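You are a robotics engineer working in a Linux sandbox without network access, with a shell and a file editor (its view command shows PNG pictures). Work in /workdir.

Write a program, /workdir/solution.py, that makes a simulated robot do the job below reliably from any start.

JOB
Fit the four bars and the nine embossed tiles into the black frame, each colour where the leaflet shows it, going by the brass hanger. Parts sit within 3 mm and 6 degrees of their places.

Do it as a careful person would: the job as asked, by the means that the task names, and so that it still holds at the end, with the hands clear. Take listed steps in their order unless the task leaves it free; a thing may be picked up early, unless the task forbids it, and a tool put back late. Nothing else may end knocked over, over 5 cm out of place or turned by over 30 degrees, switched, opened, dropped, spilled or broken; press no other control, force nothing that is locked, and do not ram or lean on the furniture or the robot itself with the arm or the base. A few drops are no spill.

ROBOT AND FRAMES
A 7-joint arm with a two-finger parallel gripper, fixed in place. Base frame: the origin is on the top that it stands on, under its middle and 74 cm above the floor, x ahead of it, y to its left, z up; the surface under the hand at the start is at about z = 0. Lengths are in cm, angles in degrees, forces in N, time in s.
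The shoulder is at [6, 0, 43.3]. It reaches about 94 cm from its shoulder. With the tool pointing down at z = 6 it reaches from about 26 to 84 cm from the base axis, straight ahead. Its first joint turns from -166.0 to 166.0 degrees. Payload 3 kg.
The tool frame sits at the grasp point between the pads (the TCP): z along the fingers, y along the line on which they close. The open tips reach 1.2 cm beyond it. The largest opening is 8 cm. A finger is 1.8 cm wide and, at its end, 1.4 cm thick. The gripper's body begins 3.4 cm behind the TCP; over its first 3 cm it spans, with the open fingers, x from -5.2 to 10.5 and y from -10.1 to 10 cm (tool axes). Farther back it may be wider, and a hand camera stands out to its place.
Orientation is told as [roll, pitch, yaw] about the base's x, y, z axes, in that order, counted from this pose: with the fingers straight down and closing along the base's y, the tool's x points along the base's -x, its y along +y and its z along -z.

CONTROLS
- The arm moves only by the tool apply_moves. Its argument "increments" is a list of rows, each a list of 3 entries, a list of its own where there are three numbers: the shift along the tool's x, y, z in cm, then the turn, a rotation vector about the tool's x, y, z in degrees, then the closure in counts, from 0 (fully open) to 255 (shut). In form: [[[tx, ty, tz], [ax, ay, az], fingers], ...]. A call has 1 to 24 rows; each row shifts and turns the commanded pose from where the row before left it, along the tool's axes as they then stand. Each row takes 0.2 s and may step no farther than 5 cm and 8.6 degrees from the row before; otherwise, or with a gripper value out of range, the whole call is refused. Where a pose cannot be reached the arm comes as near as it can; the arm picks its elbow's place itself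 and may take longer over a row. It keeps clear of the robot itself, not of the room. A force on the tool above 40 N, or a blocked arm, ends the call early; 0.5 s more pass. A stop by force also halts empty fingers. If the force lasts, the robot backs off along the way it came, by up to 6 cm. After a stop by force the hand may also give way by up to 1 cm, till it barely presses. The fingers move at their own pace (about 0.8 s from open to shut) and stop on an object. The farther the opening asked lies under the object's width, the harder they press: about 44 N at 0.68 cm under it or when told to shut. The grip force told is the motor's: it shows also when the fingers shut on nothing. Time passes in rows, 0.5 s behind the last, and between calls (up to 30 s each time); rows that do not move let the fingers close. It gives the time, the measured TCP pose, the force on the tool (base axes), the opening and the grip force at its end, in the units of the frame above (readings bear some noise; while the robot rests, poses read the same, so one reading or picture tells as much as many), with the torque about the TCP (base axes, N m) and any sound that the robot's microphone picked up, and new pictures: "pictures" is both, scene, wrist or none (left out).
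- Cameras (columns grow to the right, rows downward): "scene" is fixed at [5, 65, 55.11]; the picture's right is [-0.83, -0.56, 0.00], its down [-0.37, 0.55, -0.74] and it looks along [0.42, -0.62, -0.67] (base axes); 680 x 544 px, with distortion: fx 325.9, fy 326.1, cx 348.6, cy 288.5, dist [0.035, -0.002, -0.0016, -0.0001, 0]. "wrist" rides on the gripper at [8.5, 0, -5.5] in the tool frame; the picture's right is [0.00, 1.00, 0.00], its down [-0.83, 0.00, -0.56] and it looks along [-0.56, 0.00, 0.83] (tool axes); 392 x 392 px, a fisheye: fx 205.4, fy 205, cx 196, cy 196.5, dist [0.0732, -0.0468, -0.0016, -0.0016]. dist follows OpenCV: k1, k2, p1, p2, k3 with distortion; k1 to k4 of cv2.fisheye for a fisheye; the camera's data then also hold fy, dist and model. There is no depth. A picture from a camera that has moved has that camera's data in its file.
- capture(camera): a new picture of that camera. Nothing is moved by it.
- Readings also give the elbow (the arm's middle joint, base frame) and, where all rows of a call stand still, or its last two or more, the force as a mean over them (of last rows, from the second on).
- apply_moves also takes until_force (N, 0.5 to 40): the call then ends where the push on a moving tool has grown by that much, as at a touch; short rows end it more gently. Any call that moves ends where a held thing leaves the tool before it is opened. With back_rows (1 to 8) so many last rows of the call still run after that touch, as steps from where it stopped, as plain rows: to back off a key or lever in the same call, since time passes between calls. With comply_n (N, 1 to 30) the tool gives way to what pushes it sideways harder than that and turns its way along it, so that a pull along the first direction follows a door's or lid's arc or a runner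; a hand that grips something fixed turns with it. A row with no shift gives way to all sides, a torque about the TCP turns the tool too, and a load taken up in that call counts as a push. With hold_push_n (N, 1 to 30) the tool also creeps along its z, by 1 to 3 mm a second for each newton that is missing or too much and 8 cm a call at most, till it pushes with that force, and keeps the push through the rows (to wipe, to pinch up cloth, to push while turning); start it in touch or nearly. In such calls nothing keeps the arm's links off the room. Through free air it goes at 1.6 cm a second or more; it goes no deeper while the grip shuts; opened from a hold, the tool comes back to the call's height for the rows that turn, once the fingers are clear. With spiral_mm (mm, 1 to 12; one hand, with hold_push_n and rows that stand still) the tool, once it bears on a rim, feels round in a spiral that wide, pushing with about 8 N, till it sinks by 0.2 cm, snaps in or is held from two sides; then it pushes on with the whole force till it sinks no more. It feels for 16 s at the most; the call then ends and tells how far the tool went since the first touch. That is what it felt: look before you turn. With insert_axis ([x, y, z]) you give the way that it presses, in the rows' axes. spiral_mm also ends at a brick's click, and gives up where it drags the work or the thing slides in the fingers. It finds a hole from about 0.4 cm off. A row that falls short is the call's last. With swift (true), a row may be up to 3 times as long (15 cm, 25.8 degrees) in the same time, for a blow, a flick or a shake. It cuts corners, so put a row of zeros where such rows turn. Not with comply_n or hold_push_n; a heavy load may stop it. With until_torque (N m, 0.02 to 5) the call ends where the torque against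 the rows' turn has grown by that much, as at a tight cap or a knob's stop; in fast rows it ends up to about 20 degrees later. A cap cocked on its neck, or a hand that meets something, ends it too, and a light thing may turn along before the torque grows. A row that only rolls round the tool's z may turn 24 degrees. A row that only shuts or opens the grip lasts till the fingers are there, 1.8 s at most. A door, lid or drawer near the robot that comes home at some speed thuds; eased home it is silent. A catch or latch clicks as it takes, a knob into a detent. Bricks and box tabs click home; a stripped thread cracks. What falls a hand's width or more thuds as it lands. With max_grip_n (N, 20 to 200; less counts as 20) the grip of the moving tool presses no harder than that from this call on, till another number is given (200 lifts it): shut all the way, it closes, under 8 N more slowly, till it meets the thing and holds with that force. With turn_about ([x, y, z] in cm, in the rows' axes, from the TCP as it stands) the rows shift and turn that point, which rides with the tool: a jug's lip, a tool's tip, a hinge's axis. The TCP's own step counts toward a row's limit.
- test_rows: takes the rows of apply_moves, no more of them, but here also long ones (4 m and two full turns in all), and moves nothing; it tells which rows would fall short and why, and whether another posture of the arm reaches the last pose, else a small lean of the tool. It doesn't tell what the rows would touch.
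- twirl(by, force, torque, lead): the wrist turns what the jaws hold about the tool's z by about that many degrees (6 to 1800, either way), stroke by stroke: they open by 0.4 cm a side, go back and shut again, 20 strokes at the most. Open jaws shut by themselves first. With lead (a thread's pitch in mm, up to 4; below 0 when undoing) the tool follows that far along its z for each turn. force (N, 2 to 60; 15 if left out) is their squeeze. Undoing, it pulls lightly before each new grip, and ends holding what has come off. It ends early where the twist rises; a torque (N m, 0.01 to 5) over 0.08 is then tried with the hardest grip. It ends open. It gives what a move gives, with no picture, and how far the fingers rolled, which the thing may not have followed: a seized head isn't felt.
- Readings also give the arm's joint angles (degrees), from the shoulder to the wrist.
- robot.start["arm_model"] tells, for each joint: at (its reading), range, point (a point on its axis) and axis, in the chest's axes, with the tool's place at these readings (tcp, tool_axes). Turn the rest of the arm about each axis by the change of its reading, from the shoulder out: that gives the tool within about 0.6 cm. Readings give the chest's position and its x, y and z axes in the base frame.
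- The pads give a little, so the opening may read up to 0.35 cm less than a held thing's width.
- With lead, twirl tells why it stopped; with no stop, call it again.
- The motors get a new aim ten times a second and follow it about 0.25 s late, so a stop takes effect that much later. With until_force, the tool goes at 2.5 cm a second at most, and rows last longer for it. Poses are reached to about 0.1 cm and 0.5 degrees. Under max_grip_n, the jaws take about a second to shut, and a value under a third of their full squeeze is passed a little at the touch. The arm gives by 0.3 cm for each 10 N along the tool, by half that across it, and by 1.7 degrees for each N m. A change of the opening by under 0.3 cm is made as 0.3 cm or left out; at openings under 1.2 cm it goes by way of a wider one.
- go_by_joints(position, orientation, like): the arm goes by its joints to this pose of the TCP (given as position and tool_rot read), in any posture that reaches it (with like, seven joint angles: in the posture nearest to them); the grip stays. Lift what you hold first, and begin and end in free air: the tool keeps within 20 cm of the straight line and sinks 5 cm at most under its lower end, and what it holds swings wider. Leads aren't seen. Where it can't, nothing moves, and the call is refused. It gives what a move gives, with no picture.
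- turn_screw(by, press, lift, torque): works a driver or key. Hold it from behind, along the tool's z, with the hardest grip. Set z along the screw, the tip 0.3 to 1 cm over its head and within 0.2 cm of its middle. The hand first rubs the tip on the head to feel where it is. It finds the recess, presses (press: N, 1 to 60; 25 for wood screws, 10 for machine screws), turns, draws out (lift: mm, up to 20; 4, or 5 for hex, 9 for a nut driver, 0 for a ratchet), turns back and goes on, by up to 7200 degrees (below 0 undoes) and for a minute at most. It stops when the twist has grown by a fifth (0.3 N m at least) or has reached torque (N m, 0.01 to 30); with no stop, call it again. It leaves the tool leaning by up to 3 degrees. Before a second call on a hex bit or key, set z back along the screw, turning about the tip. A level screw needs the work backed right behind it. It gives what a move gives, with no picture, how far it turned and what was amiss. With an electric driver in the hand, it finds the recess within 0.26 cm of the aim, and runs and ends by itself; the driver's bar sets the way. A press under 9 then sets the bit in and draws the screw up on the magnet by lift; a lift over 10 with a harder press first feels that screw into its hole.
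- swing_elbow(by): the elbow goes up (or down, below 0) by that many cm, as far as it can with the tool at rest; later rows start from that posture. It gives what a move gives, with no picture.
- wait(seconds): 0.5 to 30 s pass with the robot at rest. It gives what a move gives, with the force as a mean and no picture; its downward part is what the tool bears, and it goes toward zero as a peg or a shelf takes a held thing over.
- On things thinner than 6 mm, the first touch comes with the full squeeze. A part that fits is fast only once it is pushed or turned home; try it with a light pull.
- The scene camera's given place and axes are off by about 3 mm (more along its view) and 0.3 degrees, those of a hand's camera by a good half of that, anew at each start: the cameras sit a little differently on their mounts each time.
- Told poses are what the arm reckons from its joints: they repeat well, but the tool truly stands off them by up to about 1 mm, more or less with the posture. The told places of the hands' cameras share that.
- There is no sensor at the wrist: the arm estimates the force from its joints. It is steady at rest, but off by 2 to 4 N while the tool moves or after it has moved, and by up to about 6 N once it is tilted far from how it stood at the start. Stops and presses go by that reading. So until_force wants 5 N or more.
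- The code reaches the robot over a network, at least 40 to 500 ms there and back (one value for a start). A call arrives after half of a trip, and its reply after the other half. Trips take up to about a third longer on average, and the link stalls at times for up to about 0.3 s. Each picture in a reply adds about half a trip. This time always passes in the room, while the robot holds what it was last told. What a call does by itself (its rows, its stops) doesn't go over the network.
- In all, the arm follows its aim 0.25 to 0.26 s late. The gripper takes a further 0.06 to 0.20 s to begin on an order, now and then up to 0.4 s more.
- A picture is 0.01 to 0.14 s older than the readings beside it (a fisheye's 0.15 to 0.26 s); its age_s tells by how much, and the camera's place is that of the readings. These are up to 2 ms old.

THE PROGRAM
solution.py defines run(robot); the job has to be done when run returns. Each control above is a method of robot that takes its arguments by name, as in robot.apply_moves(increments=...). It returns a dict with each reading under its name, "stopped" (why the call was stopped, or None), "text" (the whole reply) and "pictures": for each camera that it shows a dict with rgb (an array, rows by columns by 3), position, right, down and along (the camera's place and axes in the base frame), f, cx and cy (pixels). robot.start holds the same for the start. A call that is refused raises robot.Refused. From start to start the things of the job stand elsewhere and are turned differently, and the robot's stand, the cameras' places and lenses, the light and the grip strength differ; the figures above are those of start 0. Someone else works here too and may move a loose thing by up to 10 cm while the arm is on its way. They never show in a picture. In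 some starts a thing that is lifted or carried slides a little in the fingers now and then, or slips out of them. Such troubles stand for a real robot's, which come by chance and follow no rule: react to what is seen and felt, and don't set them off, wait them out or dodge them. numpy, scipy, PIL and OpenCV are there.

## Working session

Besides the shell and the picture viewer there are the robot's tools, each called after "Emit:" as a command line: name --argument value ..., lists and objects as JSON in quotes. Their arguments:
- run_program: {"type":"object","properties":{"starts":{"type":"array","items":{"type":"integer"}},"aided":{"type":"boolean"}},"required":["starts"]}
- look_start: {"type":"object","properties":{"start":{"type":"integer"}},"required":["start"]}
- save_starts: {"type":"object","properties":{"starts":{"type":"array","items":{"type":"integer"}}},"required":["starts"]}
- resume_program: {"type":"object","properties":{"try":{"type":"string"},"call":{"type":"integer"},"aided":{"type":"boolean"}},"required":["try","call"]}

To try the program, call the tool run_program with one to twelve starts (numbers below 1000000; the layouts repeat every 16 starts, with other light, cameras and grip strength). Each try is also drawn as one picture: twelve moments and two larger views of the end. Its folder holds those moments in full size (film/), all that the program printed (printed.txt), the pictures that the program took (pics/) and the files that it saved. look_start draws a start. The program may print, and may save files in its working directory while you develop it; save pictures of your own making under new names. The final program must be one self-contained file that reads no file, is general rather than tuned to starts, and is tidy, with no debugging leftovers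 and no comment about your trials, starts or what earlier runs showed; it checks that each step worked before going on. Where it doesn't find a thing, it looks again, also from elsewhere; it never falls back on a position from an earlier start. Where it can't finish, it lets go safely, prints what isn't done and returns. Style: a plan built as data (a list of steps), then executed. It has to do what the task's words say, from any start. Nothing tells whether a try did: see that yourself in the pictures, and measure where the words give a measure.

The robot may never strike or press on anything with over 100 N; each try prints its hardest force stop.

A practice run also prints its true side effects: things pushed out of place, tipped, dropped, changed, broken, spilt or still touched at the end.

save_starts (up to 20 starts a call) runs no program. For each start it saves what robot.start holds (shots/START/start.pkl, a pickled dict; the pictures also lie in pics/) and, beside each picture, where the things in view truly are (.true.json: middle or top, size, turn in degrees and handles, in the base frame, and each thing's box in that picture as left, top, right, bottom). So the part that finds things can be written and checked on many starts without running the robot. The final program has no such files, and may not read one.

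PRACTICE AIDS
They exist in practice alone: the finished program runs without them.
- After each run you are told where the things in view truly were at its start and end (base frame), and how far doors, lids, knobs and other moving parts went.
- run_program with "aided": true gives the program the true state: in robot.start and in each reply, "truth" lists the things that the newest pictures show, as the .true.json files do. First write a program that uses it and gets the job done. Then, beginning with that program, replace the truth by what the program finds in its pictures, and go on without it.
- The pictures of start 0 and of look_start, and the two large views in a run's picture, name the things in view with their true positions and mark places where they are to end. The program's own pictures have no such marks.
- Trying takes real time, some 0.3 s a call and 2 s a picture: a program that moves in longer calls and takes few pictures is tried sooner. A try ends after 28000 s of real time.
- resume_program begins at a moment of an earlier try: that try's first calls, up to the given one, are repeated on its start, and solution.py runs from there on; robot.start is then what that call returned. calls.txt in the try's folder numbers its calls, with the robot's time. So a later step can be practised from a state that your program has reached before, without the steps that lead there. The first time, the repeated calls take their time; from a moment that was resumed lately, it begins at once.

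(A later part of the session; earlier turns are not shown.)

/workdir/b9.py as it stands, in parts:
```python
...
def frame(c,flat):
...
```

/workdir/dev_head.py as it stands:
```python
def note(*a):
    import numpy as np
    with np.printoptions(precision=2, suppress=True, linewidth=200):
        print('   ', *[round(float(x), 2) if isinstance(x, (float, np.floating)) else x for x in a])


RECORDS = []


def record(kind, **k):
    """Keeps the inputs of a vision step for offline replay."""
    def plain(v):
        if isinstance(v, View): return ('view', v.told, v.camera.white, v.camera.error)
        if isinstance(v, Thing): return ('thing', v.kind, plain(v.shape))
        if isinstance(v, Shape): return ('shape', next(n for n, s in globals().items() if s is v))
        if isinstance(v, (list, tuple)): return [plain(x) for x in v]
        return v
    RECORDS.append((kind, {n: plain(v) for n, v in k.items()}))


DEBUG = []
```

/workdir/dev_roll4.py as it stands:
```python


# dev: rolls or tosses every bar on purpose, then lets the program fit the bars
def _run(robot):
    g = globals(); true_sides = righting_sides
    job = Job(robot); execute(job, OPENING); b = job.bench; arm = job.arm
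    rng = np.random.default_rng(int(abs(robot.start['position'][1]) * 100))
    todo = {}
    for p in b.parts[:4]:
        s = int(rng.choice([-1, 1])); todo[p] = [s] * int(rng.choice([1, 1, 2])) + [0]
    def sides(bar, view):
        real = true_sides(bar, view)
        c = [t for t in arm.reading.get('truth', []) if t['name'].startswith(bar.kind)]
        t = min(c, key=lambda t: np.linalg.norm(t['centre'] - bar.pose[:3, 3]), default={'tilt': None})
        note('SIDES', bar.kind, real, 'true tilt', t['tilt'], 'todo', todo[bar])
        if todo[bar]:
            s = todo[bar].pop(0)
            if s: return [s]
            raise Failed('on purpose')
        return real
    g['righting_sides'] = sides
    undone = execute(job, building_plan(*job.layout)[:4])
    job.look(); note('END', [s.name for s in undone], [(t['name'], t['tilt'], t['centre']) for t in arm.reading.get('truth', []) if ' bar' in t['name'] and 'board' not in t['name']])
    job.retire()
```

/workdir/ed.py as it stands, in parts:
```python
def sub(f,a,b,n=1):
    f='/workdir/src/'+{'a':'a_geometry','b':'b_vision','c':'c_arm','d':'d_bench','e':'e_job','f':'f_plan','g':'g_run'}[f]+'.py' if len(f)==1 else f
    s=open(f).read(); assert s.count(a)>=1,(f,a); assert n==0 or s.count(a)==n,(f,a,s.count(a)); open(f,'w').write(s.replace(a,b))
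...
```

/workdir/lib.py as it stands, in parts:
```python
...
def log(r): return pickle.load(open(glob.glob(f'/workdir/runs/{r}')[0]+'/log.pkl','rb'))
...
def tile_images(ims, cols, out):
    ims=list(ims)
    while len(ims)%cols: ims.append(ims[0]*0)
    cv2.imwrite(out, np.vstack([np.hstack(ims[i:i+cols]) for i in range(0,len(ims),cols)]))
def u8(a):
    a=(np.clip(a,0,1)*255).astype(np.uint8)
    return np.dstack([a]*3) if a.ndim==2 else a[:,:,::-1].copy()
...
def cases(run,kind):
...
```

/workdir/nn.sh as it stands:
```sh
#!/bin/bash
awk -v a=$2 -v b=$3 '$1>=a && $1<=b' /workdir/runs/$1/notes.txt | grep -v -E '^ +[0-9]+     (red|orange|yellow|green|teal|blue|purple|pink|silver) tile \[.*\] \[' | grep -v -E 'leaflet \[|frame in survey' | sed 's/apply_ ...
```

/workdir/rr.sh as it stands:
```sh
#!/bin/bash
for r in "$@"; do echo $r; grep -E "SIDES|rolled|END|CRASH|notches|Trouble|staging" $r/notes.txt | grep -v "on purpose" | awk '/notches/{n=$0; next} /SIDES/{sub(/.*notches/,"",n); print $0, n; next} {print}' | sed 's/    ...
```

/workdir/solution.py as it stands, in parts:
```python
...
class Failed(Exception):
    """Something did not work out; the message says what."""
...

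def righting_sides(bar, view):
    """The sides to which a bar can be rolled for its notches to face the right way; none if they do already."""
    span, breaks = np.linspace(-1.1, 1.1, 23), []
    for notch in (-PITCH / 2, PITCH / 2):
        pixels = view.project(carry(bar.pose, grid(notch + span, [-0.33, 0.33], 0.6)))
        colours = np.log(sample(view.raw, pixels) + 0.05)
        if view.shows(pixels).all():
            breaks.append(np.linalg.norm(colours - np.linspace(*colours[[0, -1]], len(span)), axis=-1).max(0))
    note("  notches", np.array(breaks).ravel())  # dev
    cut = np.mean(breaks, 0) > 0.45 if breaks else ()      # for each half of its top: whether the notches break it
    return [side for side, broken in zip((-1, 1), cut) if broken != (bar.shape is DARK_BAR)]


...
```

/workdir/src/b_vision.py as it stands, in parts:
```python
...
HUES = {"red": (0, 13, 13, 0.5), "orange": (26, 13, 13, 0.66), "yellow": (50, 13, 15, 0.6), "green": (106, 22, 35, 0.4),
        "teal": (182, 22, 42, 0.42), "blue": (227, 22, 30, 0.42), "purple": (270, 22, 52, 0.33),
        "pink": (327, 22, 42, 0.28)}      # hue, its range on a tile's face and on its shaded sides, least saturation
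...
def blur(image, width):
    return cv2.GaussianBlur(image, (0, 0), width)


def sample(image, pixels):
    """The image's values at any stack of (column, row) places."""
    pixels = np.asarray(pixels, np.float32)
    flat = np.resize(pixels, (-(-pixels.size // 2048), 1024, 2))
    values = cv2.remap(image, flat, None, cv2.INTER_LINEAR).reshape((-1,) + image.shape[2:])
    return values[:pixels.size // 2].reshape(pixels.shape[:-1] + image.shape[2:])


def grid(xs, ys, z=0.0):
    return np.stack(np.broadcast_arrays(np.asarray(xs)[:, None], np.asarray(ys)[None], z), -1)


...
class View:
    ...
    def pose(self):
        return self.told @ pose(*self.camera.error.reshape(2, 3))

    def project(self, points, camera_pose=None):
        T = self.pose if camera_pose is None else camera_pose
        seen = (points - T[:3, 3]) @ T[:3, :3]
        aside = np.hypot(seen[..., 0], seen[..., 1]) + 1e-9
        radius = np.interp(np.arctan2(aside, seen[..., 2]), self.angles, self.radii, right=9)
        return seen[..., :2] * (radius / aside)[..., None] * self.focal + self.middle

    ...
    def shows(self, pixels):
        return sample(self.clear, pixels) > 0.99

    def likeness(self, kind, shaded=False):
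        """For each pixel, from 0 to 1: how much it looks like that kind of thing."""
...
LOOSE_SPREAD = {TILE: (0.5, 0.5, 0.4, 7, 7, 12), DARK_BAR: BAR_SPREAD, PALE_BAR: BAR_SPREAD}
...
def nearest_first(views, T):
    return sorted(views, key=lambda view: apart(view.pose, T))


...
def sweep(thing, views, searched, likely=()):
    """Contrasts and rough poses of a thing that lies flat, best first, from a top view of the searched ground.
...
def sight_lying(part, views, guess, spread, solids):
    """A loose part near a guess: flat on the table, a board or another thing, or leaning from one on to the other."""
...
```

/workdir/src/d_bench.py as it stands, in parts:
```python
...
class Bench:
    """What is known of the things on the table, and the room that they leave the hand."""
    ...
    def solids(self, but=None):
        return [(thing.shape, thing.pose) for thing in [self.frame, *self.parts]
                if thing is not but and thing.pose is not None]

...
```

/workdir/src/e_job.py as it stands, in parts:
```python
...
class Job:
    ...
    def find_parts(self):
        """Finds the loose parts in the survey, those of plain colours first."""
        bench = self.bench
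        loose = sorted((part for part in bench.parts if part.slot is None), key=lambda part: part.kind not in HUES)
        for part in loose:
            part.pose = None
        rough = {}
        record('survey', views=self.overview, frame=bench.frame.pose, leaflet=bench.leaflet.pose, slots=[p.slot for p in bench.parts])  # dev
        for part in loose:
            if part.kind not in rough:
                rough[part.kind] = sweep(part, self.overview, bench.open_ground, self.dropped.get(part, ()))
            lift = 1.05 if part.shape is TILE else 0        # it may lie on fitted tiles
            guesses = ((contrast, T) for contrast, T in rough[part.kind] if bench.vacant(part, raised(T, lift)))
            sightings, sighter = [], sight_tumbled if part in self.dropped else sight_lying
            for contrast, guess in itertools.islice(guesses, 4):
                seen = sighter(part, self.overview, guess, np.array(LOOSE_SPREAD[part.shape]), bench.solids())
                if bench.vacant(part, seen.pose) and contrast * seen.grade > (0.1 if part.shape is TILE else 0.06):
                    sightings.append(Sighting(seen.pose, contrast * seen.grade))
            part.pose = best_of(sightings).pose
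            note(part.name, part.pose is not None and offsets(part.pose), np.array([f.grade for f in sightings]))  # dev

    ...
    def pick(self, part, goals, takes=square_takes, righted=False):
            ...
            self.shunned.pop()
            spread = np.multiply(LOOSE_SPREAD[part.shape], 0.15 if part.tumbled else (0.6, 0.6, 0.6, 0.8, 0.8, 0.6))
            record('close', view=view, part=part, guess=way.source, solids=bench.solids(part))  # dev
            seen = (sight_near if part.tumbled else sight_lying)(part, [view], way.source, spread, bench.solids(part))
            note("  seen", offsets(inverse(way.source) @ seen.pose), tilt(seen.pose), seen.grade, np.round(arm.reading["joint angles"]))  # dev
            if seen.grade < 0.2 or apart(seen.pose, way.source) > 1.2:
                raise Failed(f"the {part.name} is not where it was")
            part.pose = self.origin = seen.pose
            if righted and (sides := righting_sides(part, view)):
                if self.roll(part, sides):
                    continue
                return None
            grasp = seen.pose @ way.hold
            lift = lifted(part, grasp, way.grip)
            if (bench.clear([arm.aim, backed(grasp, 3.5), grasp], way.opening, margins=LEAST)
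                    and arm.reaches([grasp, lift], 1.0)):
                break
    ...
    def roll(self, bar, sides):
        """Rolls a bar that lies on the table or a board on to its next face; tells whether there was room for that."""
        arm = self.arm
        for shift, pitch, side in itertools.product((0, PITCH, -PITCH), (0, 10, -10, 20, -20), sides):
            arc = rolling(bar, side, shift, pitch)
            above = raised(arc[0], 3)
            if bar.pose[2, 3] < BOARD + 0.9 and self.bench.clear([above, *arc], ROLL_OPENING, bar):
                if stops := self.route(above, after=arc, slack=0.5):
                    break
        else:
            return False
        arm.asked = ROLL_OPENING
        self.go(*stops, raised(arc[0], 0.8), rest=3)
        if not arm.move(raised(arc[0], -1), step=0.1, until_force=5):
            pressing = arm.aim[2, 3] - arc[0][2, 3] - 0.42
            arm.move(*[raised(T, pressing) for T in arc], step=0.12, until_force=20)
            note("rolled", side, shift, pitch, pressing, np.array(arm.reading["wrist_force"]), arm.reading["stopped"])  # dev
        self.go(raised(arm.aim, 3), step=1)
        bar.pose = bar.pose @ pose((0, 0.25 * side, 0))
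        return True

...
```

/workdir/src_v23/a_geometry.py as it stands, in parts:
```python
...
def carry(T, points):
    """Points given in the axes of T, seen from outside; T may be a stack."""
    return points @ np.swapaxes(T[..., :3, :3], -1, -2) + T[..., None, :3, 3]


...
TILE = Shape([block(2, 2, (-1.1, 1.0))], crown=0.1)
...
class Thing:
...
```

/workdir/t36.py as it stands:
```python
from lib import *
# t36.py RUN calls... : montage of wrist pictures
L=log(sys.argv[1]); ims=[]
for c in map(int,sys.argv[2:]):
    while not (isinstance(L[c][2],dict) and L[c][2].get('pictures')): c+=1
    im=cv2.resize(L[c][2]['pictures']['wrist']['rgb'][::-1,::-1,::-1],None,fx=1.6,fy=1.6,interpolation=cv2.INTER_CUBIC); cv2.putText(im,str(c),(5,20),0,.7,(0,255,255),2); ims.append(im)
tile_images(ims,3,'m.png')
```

```bash
cd /workdir; export OMP_NUM_THREADS=1; cat > t50.py <<'EOF'
from lib import *
ims=[]
for run,k,kind in [('031_start7',0,'yellow'),('018_start39',0,'yellow'),('030_start5',0,'yellow'),('016_start21',0,'yellow'),('030_start5',2,'silver'),('015_start26',0,'silver')]:
    try: c=list(cases(run,'survey'))[k]
    except Exception as e: print(run,e); continue
    b=Bench(); b.frame.pose=c.frame; b.leaflet.pose=c.leaflet; part=Thing(kind,TILE)
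    sw=sweep(part,c.views,b.open_ground)[:3]
    seen=sight_lying(part,c.views,sw[0][1],np.array(LOOSE_SPREAD[TILE]),b.solids())
    print(run,kind,[(round(float(a),2),T[:2,3]) for a,T in sw],round(seen.grade,2))
    for v in nearest_first(c.views,seen.pose)[:2]:
        p=tuple(map(float,v.project(seen.pose[None,:3,3])[0]))
        hsv=cv2.cvtColor(blur(v.raw,.7)/v.camera.white,cv2.COLOR_RGB2HSV)
        px=v.project(carry(seen.pose,grid(np.arange(-1.5,1.6,.3),np.arange(-1.5,1.6,.3),1).reshape(-1,3)))
        print('   ',np.percentile(sample(hsv,px),[15,50,85],axis=0).T.ravel())
        for im in (v.raw,v.likeness(kind)): ims.append(cv2.resize(cv2.getRectSubPix(u8(im),(64,64),p),None,fx=3,fy=3,interpolation=cv2.INTER_CUBIC))
tile_images(ims,8,'m.png')
EOF
python3 t50.py
```

```text
031_start7 yellow [(0.37, array([28.75, -1.25]))] 0.37
    [ 81.76 156.57 214.37   0.1    0.19   0.25   1.16   1.18   1.33]
    [49.25 50.39 50.88  0.71  0.78  0.83  0.6   0.63  0.67]
018_start39 yellow [(0.37, array([28.75, -1.25]))] 0.36
    [ 68.49  89.25 194.88   0.09   0.17   0.36   1.13   1.18   1.23]
    [49.29 50.22 50.94  0.71  0.8   0.86  0.58  0.62  0.66]
030_start5 yellow [(0.43, array([28.  , -0.25]))] 0.38
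    [ 66.02  94.4  190.98   0.07   0.11   0.32   1.02   1.05   1.07]
    [48.75 49.6  50.23  0.73  0.8   0.87  0.58  0.61  0.63]
016_start21 yellow [(0.45, array([28.  , -0.25]))] 0.38
    [63.66 72.61 93.6   0.14  0.34  0.5   1.23  1.29  1.32]
    [49.56 50.43 51.36  0.73  0.83  0.88  0.55  0.58  0.61]
030_start5 silver [(0.61, array([36. , 19.5])), (0.32, array([47.25, 23.25])), (0.29, array([47.25, 26.5 ]))] 0.2
    [ 97.27 228.08 312.04   0.01   0.03   0.08   0.43   0.47   0.6 ]
    [221.88 225.31 230.96   0.06   0.08   0.09   0.67   0.7    0.76]
015_start26 silver [(0.52, array([37.25,  5.5 ])), (0.31, array([45.5 ,  7.25])), (0.25, array([45.25,  4.  ]))] 0.21
    [ 18.77  26.56 189.32   0.02   0.04   0.06   0.35   0.37   0.4 ]
    [217.19 218.78 221.01   0.1    0.11   0.13   0.88   0.95   1.06]
```

View /workdir/m.png

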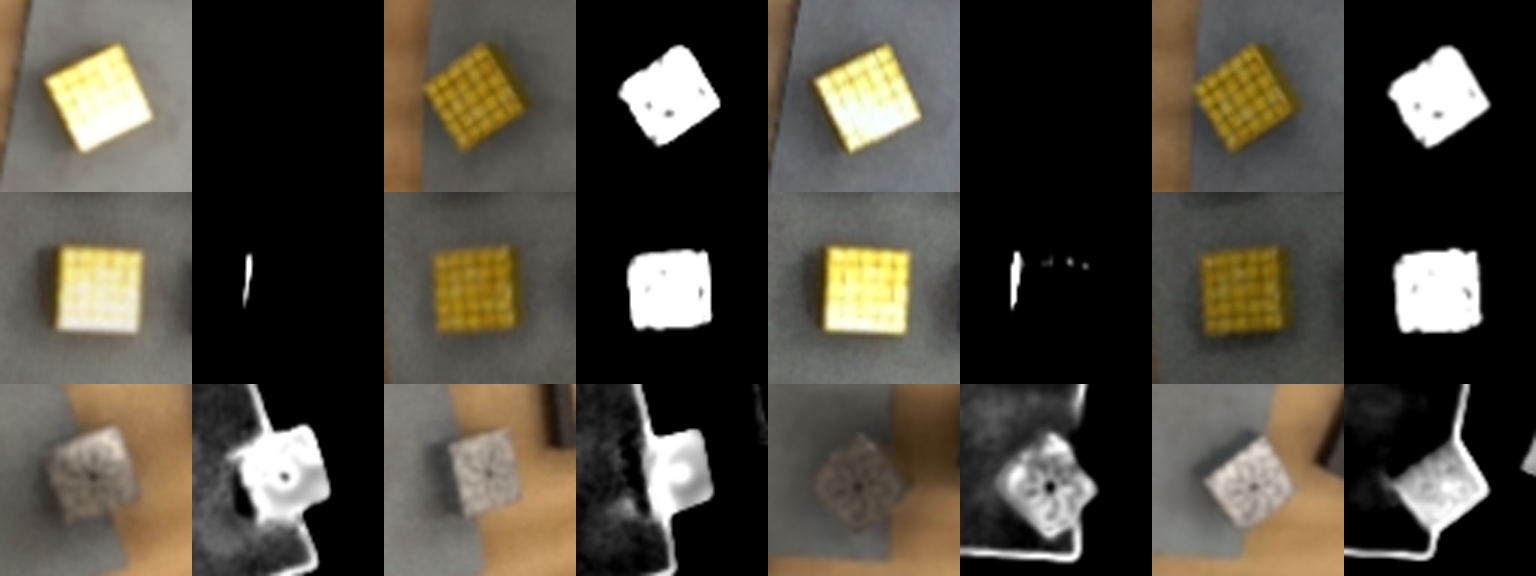

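```bash
cd /workdir; export OMP_NUM_THREADS=1; cat > t51.py <<'EOF'
from lib import *
for run in sys.argv[1:]:
    run=run.split('/')[-1]
    try: cs=list(cases(run,'close'))
    except Exception as e: continue
    for c in cs:
        if c.part.shape is not TILE: continue
        px=c.view.project(carry(c.guess,grid(np.linspace(-1.4,1.4,9),np.linspace(-1.4,1.4,9),1).reshape(-1,3))); px=px[c.view.shows(px)]
        if not len(px): continue
        l={k:sample(c.view.likeness(k),px).mean() for k in HUES}
        own=l.pop(c.part.kind,0); o=max(l,key=l.get)
        print(f'{l[o]-own:.2f} {run} {c.view.call} {c.part.kind} {own:.2f} {o} {l[o]:.2f}',flush=True)
EOF
(python3 t51.py runs/019_* runs/018_* runs/017_* > o1.txt 2>&1 &) ; python3 t51.py runs/024_* runs/015_* runs/023_* > o2.txt 2>&1; sleep 15; cat o1.txt o2.txt | wc -l; cat o1.txt o2.txt | sort -rn | head -20; echo; cat o1.txt o2.txt | grep -v silver | sort -k5 -n | head -20
```

```text
493
0.00 024_start75 253 silver 0.00 red 0.00
0.00 024_start74 253 silver 0.00 red 0.00
0.00 024_start73 276 silver 0.00 red 0.00
0.00 024_start72 228 silver 0.00 pink 0.00
0.00 024_start71 229 silver 0.00 red 0.00
0.00 024_start70 249 silver 0.00 red 0.00
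0.00 024_start69 225 silver 0.00 red 0.00
0.00 024_start68 228 silver 0.00 red 0.00
0.00 024_start67 229 silver 0.00 red 0.00
0.00 024_start65 233 silver 0.00 red 0.00
0.00 024_start64 242 silver 0.00 red 0.00
0.00 023_start8 500 silver 0.00 red 0.00
0.00 023_start8 460 silver 0.00 red 0.00
0.00 023_start6 503 silver 0.00 red 0.00
0.00 023_start6 466 silver 0.00 pink 0.00
0.00 023_start3 466 silver 0.00 red 0.00
0.00 023_start3 440 silver 0.00 red 0.00
0.00 023_start3 404 silver 0.00 red 0.00
0.00 023_start1 432 silver 0.00 red 0.00
0.00 023_start1 397 silver 0.00 red 0.00

-0.28 023_start1 600 orange 0.28 yellow 0.00
-0.31 015_start30 155 yellow 0.31 red 0.00
-0.50 023_start3 268 yellow 0.50 red 0.00
-0.56 019_start56 378 orange 0.56 red 0.00
-0.56 019_start56 391 orange 0.56 red 0.00
-0.56 019_start56 404 orange 0.56 red 0.00
-0.56 019_start56 440 orange 0.56 yellow 0.00
-0.56 019_start56 453 orange 0.56 yellow 0.00
-0.56 019_start56 467 orange 0.56 red 0.00
-0.56 019_start56 480 orange 0.56 red 0.00
-0.56 019_start56 493 orange 0.56 red 0.00
-0.56 019_start56 364 orange 0.57 yellow 0.00
-0.59 023_start6 199 yellow 0.59 red 0.00
-0.61 019_start56 351 orange 0.61 yellow 0.00
-0.62 023_start8 173 yellow 0.62 red 0.00
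-0.69 019_start62 341 orange 0.69 red 0.00
-0.71 015_start22 145 yellow 0.72 orange 0.00
-0.73 018_start39 176 blue 0.73 red 0.00
-0.76 015_start27 320 teal 0.76 red 0.00
-0.78 017_start17 366 yellow 0.78 red 0.00
```

```bash
cd /workdir; cat > e_tmp.py <<'EOF'
from ed import *
sub('b','def righting_sides(','''def off_colour(tile, view):
    """Whether a tile's face plainly shows the colour of another."""
    span = np.linspace(-1.4, 1.4, 9)
    pixels = view.project(carry(tile.pose, grid(span, span, 1.0)))
    return any(sample(view.likeness(kind), pixels).mean() > 0.5 for kind in HUES if kind != tile.kind)


def righting_sides(''')
sub('e','''contrast * seen.grade > (0.1 if part.shape is TILE else 0.06):''','''contrast * seen.grade > 0.06:''')
sub('e','''            if righted and (sides''','''            if part.shape is TILE and not part.tumbled and off_colour(part, view):
                raise Failed(f"another tile was taken for the {part.name}")
            if righted and (sides''')
EOF
python3 e_tmp.py; rm e_tmp.py; sed -n 288,345p src/e_job.py; ./build.sh && cat dev_roll4.py >> solution.py; sed -i 's/itertools.product((0, PITCH, -PITCH), (0, 10/itertools.product((PITCH, -PITCH, 0), (0, 10/' solution.py
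```

```text
            if stops := self.approach(arm, part, way, known):
                return way, stops
        return None, None

    def pick(self, part, goals, takes=square_takes, righted=False):
        """Takes a part in a way that suits one of the goals and gives that goal; None if there is no such way.

        If it is to be righted, a bar is first rolled till its notches face the way they should."""
        arm, bench = self.arm, self.bench
        for _ in range(4):
            way, approach = self.choose(part, takes, goals())
            if way is None:
                return None
            note(part.name, offsets(way.hold @ TOOL_DOWN), way.opening, way.drop, arm.reading["time_s"])  # dev
            self.shunned.append(way.grasp)
            arm.asked = way.opening
            view = self.look(*approach)
            self.shunned.pop()
            spread = np.multiply(LOOSE_SPREAD[part.shape], 0.15 if part.tumbled else (0.6, 0.6, 0.6, 0.8, 0.8, 0.6))
            record('close', view=view, part=part, guess=way.source, solids=bench.solids(part))  # dev
            seen = (sight_near if part.tumbled else sight_lying)(part, [view], way.source, spread, bench.solids(part))
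            note("  seen", offsets(inverse(way.source) @ seen.pose), tilt(seen.pose), seen.grade, np.round(arm.reading["joint angles"]))  # dev
            if seen.grade < 0.2 or apart(seen.pose, way.source) > 1.2:
                raise Failed(f"the {part.name} is not where it was")
            part.pose = self.origin = seen.pose
            if part.shape is TILE and not part.tumbled and off_colour(part, view):
                raise Failed(f"another tile was taken for the {part.name}")
            if righted and (sides := righting_sides(part, view)):
                if self.roll(part, sides):
                    continue
                return None
            grasp = seen.pose @ way.hold
            lift = lifted(part, grasp, way.grip)
            if (bench.clear([arm.aim, backed(grasp, 3.5), grasp], way.opening, margins=LEAST)
                    and arm.reaches([grasp, lift], 1.0)):
                break
        else:
            return None
        self.shunned.append(grasp)
        self.go(backed(grasp, 3.5))
        if not arm.move(grasp, step=0.5, until_force=8) and apart(arm.tool, grasp) > 0.35:
            raise Failed(f"the fingers met something on their way to the {part.name}")
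        arm.grip(0)
        if not (arm.opening > 1.5 if takes is rough_takes else arm.holds(part)):
            raise Failed(f"the fingers missed the {part.name}")
        self.shunned.pop()
        self.held, self.grip, part.pose = part, inverse(arm.aim) @ grasp @ way.grip, None
        self.go(lift, step=1.5)
        return way.goal

    def shift(self, part, takes=square_takes, attitude=None):
        """Moves a loose part to free ground, where it is easier to take and in no one's way; tells whether it did.

        With an attitude, it is let go turned like that instead of flat."""
        def goals():
            spots = self.bench.free_spots(part, part.pose, self.overview)
            if attitude is None:
                return spots[:9:4]
1886 solution.py
```

Emit:
run_program --starts '[7,14]' --aided true

```text
start 7: the program ran to its end; ended at 504 s after 247 calls; force stops 0; side effects: none; picture: runs/032_start7/film.png
truly, at the start (base frame, cm): tile frame middle [28.8, 34.5, 0.9], turned -83.0 degrees; dark bar middle [18.0, 57.2, 1.4], turned -53.0 degrees; dark bar middle [29.4, 62.8, 1.4], turned -79.0 degrees; pale bar middle [28.4, 54.6, 1.4], turned 101.0 degrees; pale bar middle [34.7, 69.2, 1.4], turned 77.0 degrees; purple embossed tile middle [28.2, 10.9, 1.9], turned 31.0 degrees; orange embossed tile middle [42.3, -1.0, 1.7], turned -72.0 degrees; teal embossed tile middle [21.3, 10.4, 1.9], turned -99.0 degrees; green embossed tile middle [20.2, 2.9, 1.9], turned -99.0 degrees; silver embossed tile middle [42.2, 18.8, 1.9], turned 89.0 degrees; pink embossed tile middle [22.5, 17.9, 1.9], turned -99.0 degrees; red embossed tile middle [39.3, 13.0, 1.9], turned -162.0 degrees; blue embossed tile middle [30.0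, 18.3, 1.9], turned 123.0 degrees; yellow embossed tile middle [28.9, -1.1, 1.9], turned 29.0 degrees; craft foil roll middle [63.0, -18.0, 7.5], turned 90.0 degrees; inked tile board middle [29.7, 8.1, 0.4], turned -99.0 degrees
truly, at the end (base frame, cm): tile frame middle [29.5, 35.3, 0.9], turned -83.0 degrees; dark bar middle [31.6, 35.5, 1.2], turned -83.0 degrees; dark bar middle [26.2, 34.9, 1.2], turned -83.0 degrees; pale bar middle [28.5, 37.9, 1.2], turned 7.0 degrees; pale bar middle [29.2, 32.6, 1.2], turned 7.0 degrees; purple embossed tile middle [28.2, 10.9, 1.9], turned 31.0 degrees; orange embossed tile middle [42.3, -1.0, 1.7], turned -72.0 degrees; teal embossed tile middle [21.3, 10.4, 1.9], turned -99.0 degrees; green embossed tile middle [20.2, 2.9, 1.9], turned -99.0 degrees; silver embossed tile middle [42.2, 18.8, 1.9], turned 89.0 degrees; pink embossed tile middle [22.5, 17.9, 1.9], turned -99.0 degrees; red embossed tile middle [39.3, 13.0, 1.9], turned -162.0 degrees; blue embossed tile middle [30.0, 18.3, 1.9], turned 123.0 degrees; yellow embossed tile middle [28.9, -1.1, 1.9], turned 29.0 degrees; tile panel leaflet middle [58.5, 39.1, 13.3], turned -90.0 degrees; inked tile board middle [29.7, 8.1, 0.4], turned -99.0 degrees
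  27     unfolded 0 0 [ 36.  57.  16.   0.  -0. 127.] [ 60.  39.   2. 105.  -2.  36. -63.]
  30 Trouble at 'fit the first dark bar': on purpose
  41     unfolded 0 0 [ 36.  57.  16.  -0.   0. 129.] [ 60.  39.   2. 105.  -2.  36. -66.]
  90 Trouble at 'fit the second dark bar': on purpose
 101     unfolded 0 0 [36. 68. 16.  0. -0. 98.] [ 66.  55.   0.  75.  -0.  50. -32.]
 150 Trouble at 'fit the first pale bar': on purpose
 161     unfolded 0 0 [36. 54. 16. -0. -0. 96.] [ 60.  36.   1. 110.  -1.  34. -35.]
 180 Trouble at 'fit the first pale bar': on purpose
 191     unfolded 0 0 [ 36.  54.  16.  -0.  -0. 105.] [ 60.  36.   2. 110.  -2.  34. -42.]
 247     unfolded 0 0 [38. 33. 19.  0. -0.  6.] [ 44.  13.   1. 146.  -1.  22.  40.]

start 14: the program ran to its end; ended at 468 s after 166 calls; force stops 0; side effects: none; picture: runs/032_start14/film.png
truly, at the start (base frame, cm): tile frame middle [27.6, 26.6, 0.9], turned -84.0 degrees; dark bar middle [14.0, 46.4, 1.4], turned -68.0 degrees; dark bar middle [25.8, 55.6, 1.4], turned -78.0 degrees; pale bar middle [20.9, 54.6, 1.4], turned -78.0 degrees; pale bar middle [32.6, 62.2, 1.4], turned -35.0 degrees; purple embossed tile middle [24.9, -0.3, 1.9], turned -89.0 degrees; orange embossed tile middle [37.4, -16.4, 1.5], turned 38.0 degrees; teal embossed tile middle [17.3, -0.4, 1.9], turned -89.0 degrees; green embossed tile middle [17.5, -8.0, 1.9], turned -89.0 degrees; silver embossed tile middle [34.4, 10.2, 1.9], turned -35.0 degrees; pink embossed tile middle [17.1, 7.2, 1.9], turned -89.0 degrees; red embossed tile middle [35.2, -5.5, 1.9], turned -71.0 degrees; blue embossed tile middle [26.7, 10.3, 1.9], turned -57.0 degrees; yellow embossed tile middle [25.8, -14.7, 1.8], turned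 163.0 degrees; tile panel leaflet middle [51.0, 25.2, 13.3], turned -89.0 degrees; inked tile board middle [25.9, -1.2, 0.4], turned -89.0 degrees
truly, at the end (base frame, cm): tile frame middle [27.6, 26.6, 0.9], turned -84.0 degrees; dark bar middle [9.9, 45.6, 0.6], turned -87.0 degrees; dark bar middle [25.5, 55.6, 1.4], turned -79.0 degrees; pale bar middle [20.6, 54.6, 1.4], turned -79.0 degrees; pale bar middle [32.4, 62.2, 1.4], turned -36.0 degrees; purple embossed tile middle [24.9, -0.3, 1.9], turned -89.0 degrees; orange embossed tile middle [37.4, -16.4, 1.5], turned 38.0 degrees; teal embossed tile middle [17.3, -0.4, 1.9], turned -89.0 degrees; green embossed tile middle [17.5, -8.0, 1.9], turned -89.0 degrees; silver embossed tile middle [34.4, 10.2, 1.9], turned -35.0 degrees; pink embossed tile middle [17.1, 7.2, 1.9], turned -89.0 degrees; red embossed tile middle [35.2, -5.5, 1.9], turned -71.0 degrees; blue embossed tile middle [26.7, 10.3, 1.9], turned -57.0 degrees; yellow embossed tile middle [25.8, -14.7, 1.8], turned 163.0 degrees; frame bar board middle [23.8, 56.3, 0.4], turned -79.0 degrees; tile panel leaflet middle [51.0, 25.2, 13.3], turned -89.0 degrees
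3 0 [36. 46. 16. -0. -0. 95.] [ 56.  27.   1. 127.  -1.  26. -38.]
  89 Trouble at 'fit the first dark bar': the fingers met something on their way to the dark bar
 105     unfolded 5 0 [36. 46. 16.  8. -8. 92.] [ 48.  26.   9. 133.  10.  13. -46.]
 111 Trouble at 'fit the first dark bar': the fingers met something on their way to the dark bar
 126     not unfolded [ 54. -22. -58. 166. -34.  44.   8.]
 127     unfolded 0 0 [38.  1. 19.  0.  0. 20.] [  3.  -3.  -2. 170.  -0.  13. -18.]
 132     unfolded 4 0 [36. 46. 16. -8.  8. 92.] [ 59.  29.  -1. 120.  -8.  39. -28.]
 138 Trouble at 'fit the first dark bar': the fingers met something on their way to the dark bar
 152     unfolded 3 0 [ 36.  46.  16. -15.  15.  91.] [ 61.  33.  -2. 113. -11.  51. -24.]
 163 Trouble at 'fit the first dark bar': on purpose
 166     unfolded 0 0 [38. 48. 19. -0.  0. 92.] [ 56.  27.   1. 121.  -1.  32. -35.]
```

```bash
cd /workdir; ./rr.sh runs/032_*
```

```text
runs/032_start14
 21  dark [] t 0 todo [1, 1, 0] [2.23 2.6 2.74 3.01]
 25 rolled 1 5.4 0 -0.4 [-0.8 1.3 1.2] None
 29 Trouble at 'fit the first dark bar': the dark bar is not where it was
 53  dark [-1, 1] t 180 todo [1, 0] [0.22 0.09 0.05 0.03]
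 57 rolled 1 5.4 0 -0.36 [ 4.7 -2.9 6.8] None
 61  dark [1] t 90 todo [0] [2.14 0.17 2.5 0.04]
 78  dark [1] t 90 todo [] [1.81 0.15 2.55 0.02]
 82 rolled 1 5.4 0 -0.37 [ 7.1 -1.9 6.9] None
 86  dark [] t 0 todo [] [2.19 2.55 2.5 2.64]
 89 Trouble at 'fit the first dark bar': the fingers met something on their way to the dark bar
 108  dark [] t 0 todo [] [2.26 2.43 2.39 2.62]
 111 Trouble at 'fit the first dark bar': the fingers met something on their way to the dark bar
 135  dark [] t 0 todo [] [1.33 1.58 2.58 2.66]
 138 Trouble at 'fit the first dark bar': the fingers met something on their way to the dark bar
 155  dark [] t 0 todo [1, 0] [0.42 0.56 2.6 2.7 ]
 159 rolled 1 5.4 0 -0.37 [ 6.6 -2.5 10.3] None
 163  dark [] t 0 todo [0] [0.66 0.9 2.21 2.4 ]
 164 END ['fit the first dark bar', 'fit the second dark bar', 'fit the first pale bar', 'fit the second pale bar'] [('dark bar', 0, [9.9, 45.6, 0.6]), ('dark bar', 0, [25.5, 55.6, 1.4]), ('pale bar',
runs/032_start7
 21  dark [] t 0 todo [1, 0] [2.25 2.27 2.97 3.02]
 25 rolled 1 5.4 0 -0.39 [ 0.6 -1.6 0.4] None
 30  dark [-1] t 90 todo [0] [0.07 2.09 0.02 2.95]
 44  dark [-1] t 90 todo [] [0.11 1.87 0.02 2.94]
 48 rolled -1 5.4 0 -0.36 [1.1 0.7 1.3] None
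 52  dark [] t 0 todo [] [2.46 2.22 2.91 2.95]
 74  dark [] t 0 todo [1, 1, 0] [0.91 1.06 2.13 2.27]
 78 rolled 1 5.4 0 -0.35 [2. 0.9 0.6] None
 82  dark [-1] t 90 todo [1, 0] [0.07 1.52 0.32 2.03]
 86 rolled 1 5.4 0 -0.42 [ 2.5 -0.1 -0.9] None
 90  dark [-1, 1] t 180 todo [0] [0.07 0.06 0.15 0.07]
 104  dark [-1, 1] t 180 todo [] [0.07 0.07 0.3 0.07]
 108 rolled -1 5.4 0 -0.62 [-0.1 -0.3 0.6] None
 112  dark [-1] t 90 todo [] [0.03 1.54 0.13 1.87]
 116 rolled -1 5.4 0 -0.34 [ 0.6 -0.7 -0.3] None
 120  dark [] t 0 todo [] [0.85 1. 2.1 2. ]
 142  pale [] t 0 todo [1, 0] [0.09 0.09 0.02 0.02]
 146 rolled 1 5.4 0 -0.36 [ 1.7 1.1 -0.3] None
 150  pale [-1] t 90 todo [0] [1.96 0.03 2.68 0.03]
 164  pale [-1] t 90 todo [-1, -1, 0] [1.92 0.09 2.76 0.04]
 168 rolled -1 5.4 0 -0.35 [-2.5 0.6 -0.7] None
 172  pale [] t 0 todo [-1, 0] [0.09 0.1 0.02 0.03]
 176 rolled -1 5.4 0 -0.35 [0.5 0.9 0.2] None
 180  pale [1] t 90 todo [0] [0.05 1.89 0.07 2.61]
 194  pale [1] t 90 todo [] [0.13 1.83 0.04 2.89]
 198 rolled 1 5.4 0 -0.38 [-0.7 0.3 -0.5] None
 202  pale [] t 0 todo [] [0.12 0.06 0.03 0.03]
 225  pale [] t 0 todo [] [0.12 0.11 0.03 0.02]
 245 END [] [('dark bar', 0, [31.6, 35.5, 1.2]), ('dark bar', 0, [26.2, 34.9, 1.2]), ('pale bar', 0, [28.5, 37.9, 1.2]), ('pale bar', 0, [29.2, 32.6, 1.2])]
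```

```bash
cd /workdir; export OMP_NUM_THREADS=1; python3 t36.py 032_start14 21 29 53 86 108 135; ./nn.sh 032_start14 20 166 150 | grep -v -E "pale bar \[|SIDES|notches"; python3 - <<'EOF'
from lib import *
L=log('032_start14')
for c in (87,88,89,110,111,137,138):
    n,kw,r=L[c]
    if n=='apply_moves': print(c,r['position'],r['tool_rot'],r['wrist_force'],r['opening'],r['stopped'])
print([ (t['name'],t['centre'],t['size'],t['yaw']) for t in L[86][2]['truth'] if 'board' in t['name'] or 'dark' in t['name']])
EOF
```

```text
 20 dark bar [0. 0. 0.9 0. 0. 0. ] 2.6 0.05 75.9
 21 seen [ 0.07 0.05 0. 0. -0. -0.07] 0.0 0.66 [ 80. 32. 0. 138. -0. 9. -31.]
 24 ## 24 touch 9
 25 rolled 1 5.4 0 -0.4 [-0.8 1.3 1.2] None
 28 dark bar [0. 0. 0.9 0. 0. 0. ] 2.6 0.05 90.9
 29 seen [-0.77 1.23 -0. 0. 0. -3.17] 0.0 0.05 [ 81. 32. -0. 138. 1. 9. -32.]
 29 Trouble at 'fit the first dark bar': the dark bar is not where it was
 39 dark bar [ 25.95 55.63 1.4 0. 0. 101.54] [0.53 0.21]
 39 dark bar [11.8 45.63 1.4 0. -0. 98.39] [0.21]
 44 not unfolded [ 46. -19. -50. 167. -28. 41. 4.]
 45 unfolded 0 0 [38. 1. 19. 0. 0. 20.] [ 3. -3. -2. 170. -0. 13. -19.]
 50 unfolded 4 0 [36. 46. 16. -0. 0. 99.] [ 55. 27. 1. 127. -2. 26. -41.]
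 52 dark bar [0. 0. 0.9 0. 0. 0. ] 2.6 0.05 158.2
 53 seen [ 0.32 0.29 -0.8 -0. 0. -0.11] 0.0 0.53 [ 80. 32. 1. 140. -4. 8. -12.]
 56 ## 56 touch 11
 57 rolled 1 5.4 0 -0.36 [ 4.7 -2.9 6.8] None
 60 dark bar [0. 0. 0.9 0. 0. 0. ] 2.6 0.05 173.2
 61 seen [ 0.01 0.37 0. 0. -0. -2.77] 0.0 0.65 [ 82. 33. 0. 139. -3. 8. -12.]
 61 Trouble at 'fit the first dark bar': on purpose
 71 dark bar [ 25.84 55.61 1.4 0. 0. 101.45] [0.4 0.3]
 71 dark bar [10.89 45.77 0.6 0. -0. 95.58] [0.3]
 75 unfolded 3 0 [36. 46. 16. -0. -0. 95.] [ 56. 27. 1. 127. -1. 26. -38.]
 77 dark bar [0. 0. 0.9 0. 0. 0. ] 2.6 0.05 230.2
 78 seen [ 0.02 -0. 0. 0. -0. -0.05] 0.0 0.76 [ 82. 33. 1. 140. -4. 7. -9.]
 81 ## 81 touch 11
 82 rolled 1 5.4 0 -0.37 [ 7.1 -1.9 6.9] None
 85 dark bar [0. 0. 0.9 0. 0. 0. ] 2.6 0.05 245.3
 86 seen [ 0. 0.48 0. -0. 0. -3.64] 0.0 0.75 [ 84. 33. 0. 139. -2. 8. -10.]
 89 ## 89 touch 8
 89 Trouble at 'fit the first dark bar': the fingers met something on their way to the dark bar
 99 dark bar [ 25.71 55.6 1.4 0. 0. 101.28] [0.48 0.37]
 99 dark bar [10.22 45.73 0.6 0. -0. 92.03] [0.37]
 105 unfolded 5 0 [36. 46. 16. 8. -8. 92.] [ 48. 26. 9. 133. 10. 13. -46.]
 107 dark bar [ -0.21 0. 1.05 0. -10. 0. ] 2.6 0.05 308.7
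 108 seen [ 0.05 0.03 0. 0. 0. -0.18] 0.0 0.84 [ 80. 34. 7. 146. 17. -10. -23.]
 111 ## 111 touch 8
 111 Trouble at 'fit the first dark bar': the fingers met something on their way to the dark bar
 121 dark bar [ 25.73 55.57 1.4 0. 0. 101.32] [0.51 0.35]
 121 dark bar [10.24 45.69 0.6 -0. 0. 92.04] [0.35]
 126 not unfolded [ 54. -22. -58. 166. -34. 44. 8.]
 127 unfolded 0 0 [38. 1. 19. 0. 0. 20.] [ 3. -3. -2. 170. -0. 13. -18.]
 132 unfolded 4 0 [36. 46. 16. -8. 8. 92.] [ 59. 29. -1. 120. -8. 39. -28.]
 134 dark bar [ 0.21 0. 1.05 0. 10. 0. ] 2.6 0.05 380.8
 135 seen [ 0.04 0.05 0. 0. -0. -0.07] 0.0 0.72 [ 81. 35. 3. 131. -8. 24. -1.]
 138 ## 138 touch 8
 138 Trouble at 'fit the first dark bar': the fingers met something on their way to the dark bar
 148 dark bar [10.23 45.7 0.6 0. -0. 91.97] [0.41 0.4 ]
 148 dark bar [ 25.69 55.58 1.4 0. 0. 101.29] [0.4]
 152 unfolded 3 0 [ 36. 46. 16. -15. 15. 91.] [ 61. 33. -2. 113. -11. 51. -24.]
 154 dark bar [ 0.39 0. 1.14 0. 19. 0. ] 2.6 0.05 442.8
 155 seen [ 0.01 0.08 0. 0. -0. 0.04] 0.0 0.68 [ 79. 38. 6. 122. -10. 39. 1.]
 158 ## 158 touch 11
 159 rolled 1 5.4 0 -0.37 [ 6.6 -2.5 10.3] None
 162 dark bar [ 0.39 0. 1.14 0. 19. 0. ] 2.6 0.05 459.2
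 163 seen [-0.06 -0.15 -0. -0. 0. 0.97] 0.0 0.72 [ 78. 38. 7. 122. -10. 39. 2.]
 163 Trouble at 'fit the first dark bar': on purpose
 164 END ['fit the first dark bar', 'fit the second dark bar', 'fit the first pale bar', 'fit the second pale bar'] [('dark bar', 0, [9.9, 45.6, 0.6])
 166 unfolded 0 0 [38. 48. 19. -0. 0. 92.] [ 56. 27. 1. 121. -1. 32. -35.]
88 [10.16, 45.78, 4.99] [-0.1, 0.2, 91.8] [1.2, -1.2, 0.9] 2.64 None
89 [10.15, 45.82, 2.04] [-0.1, 0.2, 91.9] [0.8, -1.1, 1.1] 2.64 stopped in row 8: the force on the tool changed by as much as was asked; the commanded pose now lies on the row's line, as far along as the tool got
110 [10.26, 44.92, 5.29] [0.0, -10.2, 92.0] [1.7, -1.0, -1.0] 2.56 None
111 [10.16, 45.48, 2.13] [-0.2, -9.8, 91.6] [1.7, -0.8, 1.7] 2.56 stopped in row 8: the force on the tool changed by as much as was asked; the commanded pose now lies on the row's line, as far along as the tool got
137 [10.23, 46.57, 5.12] [0.0, 10.1, 92.0] [1.3, -0.6, -0.8] 2.56 None
138 [10.14, 46.0, 2.17] [0.0, 10.1, 92.0] [0.6, -0.3, 0.4] 2.56 stopped in row 8: the force on the tool changed by as much as was asked; the commanded pose now lies on the row's line, as far along as the tool got
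[('dark bar', [10.1, 45.7, 0.6], [16.3, 1.2, 1.2], -88.0), ('dark bar', [25.6, 55.6, 1.4], [16.3, 1.2, 1.2], -79.0), ('frame bar board', [23.9, 56.3, 0.4], [26.0, 26.0, 0.8], -79.0)]
```

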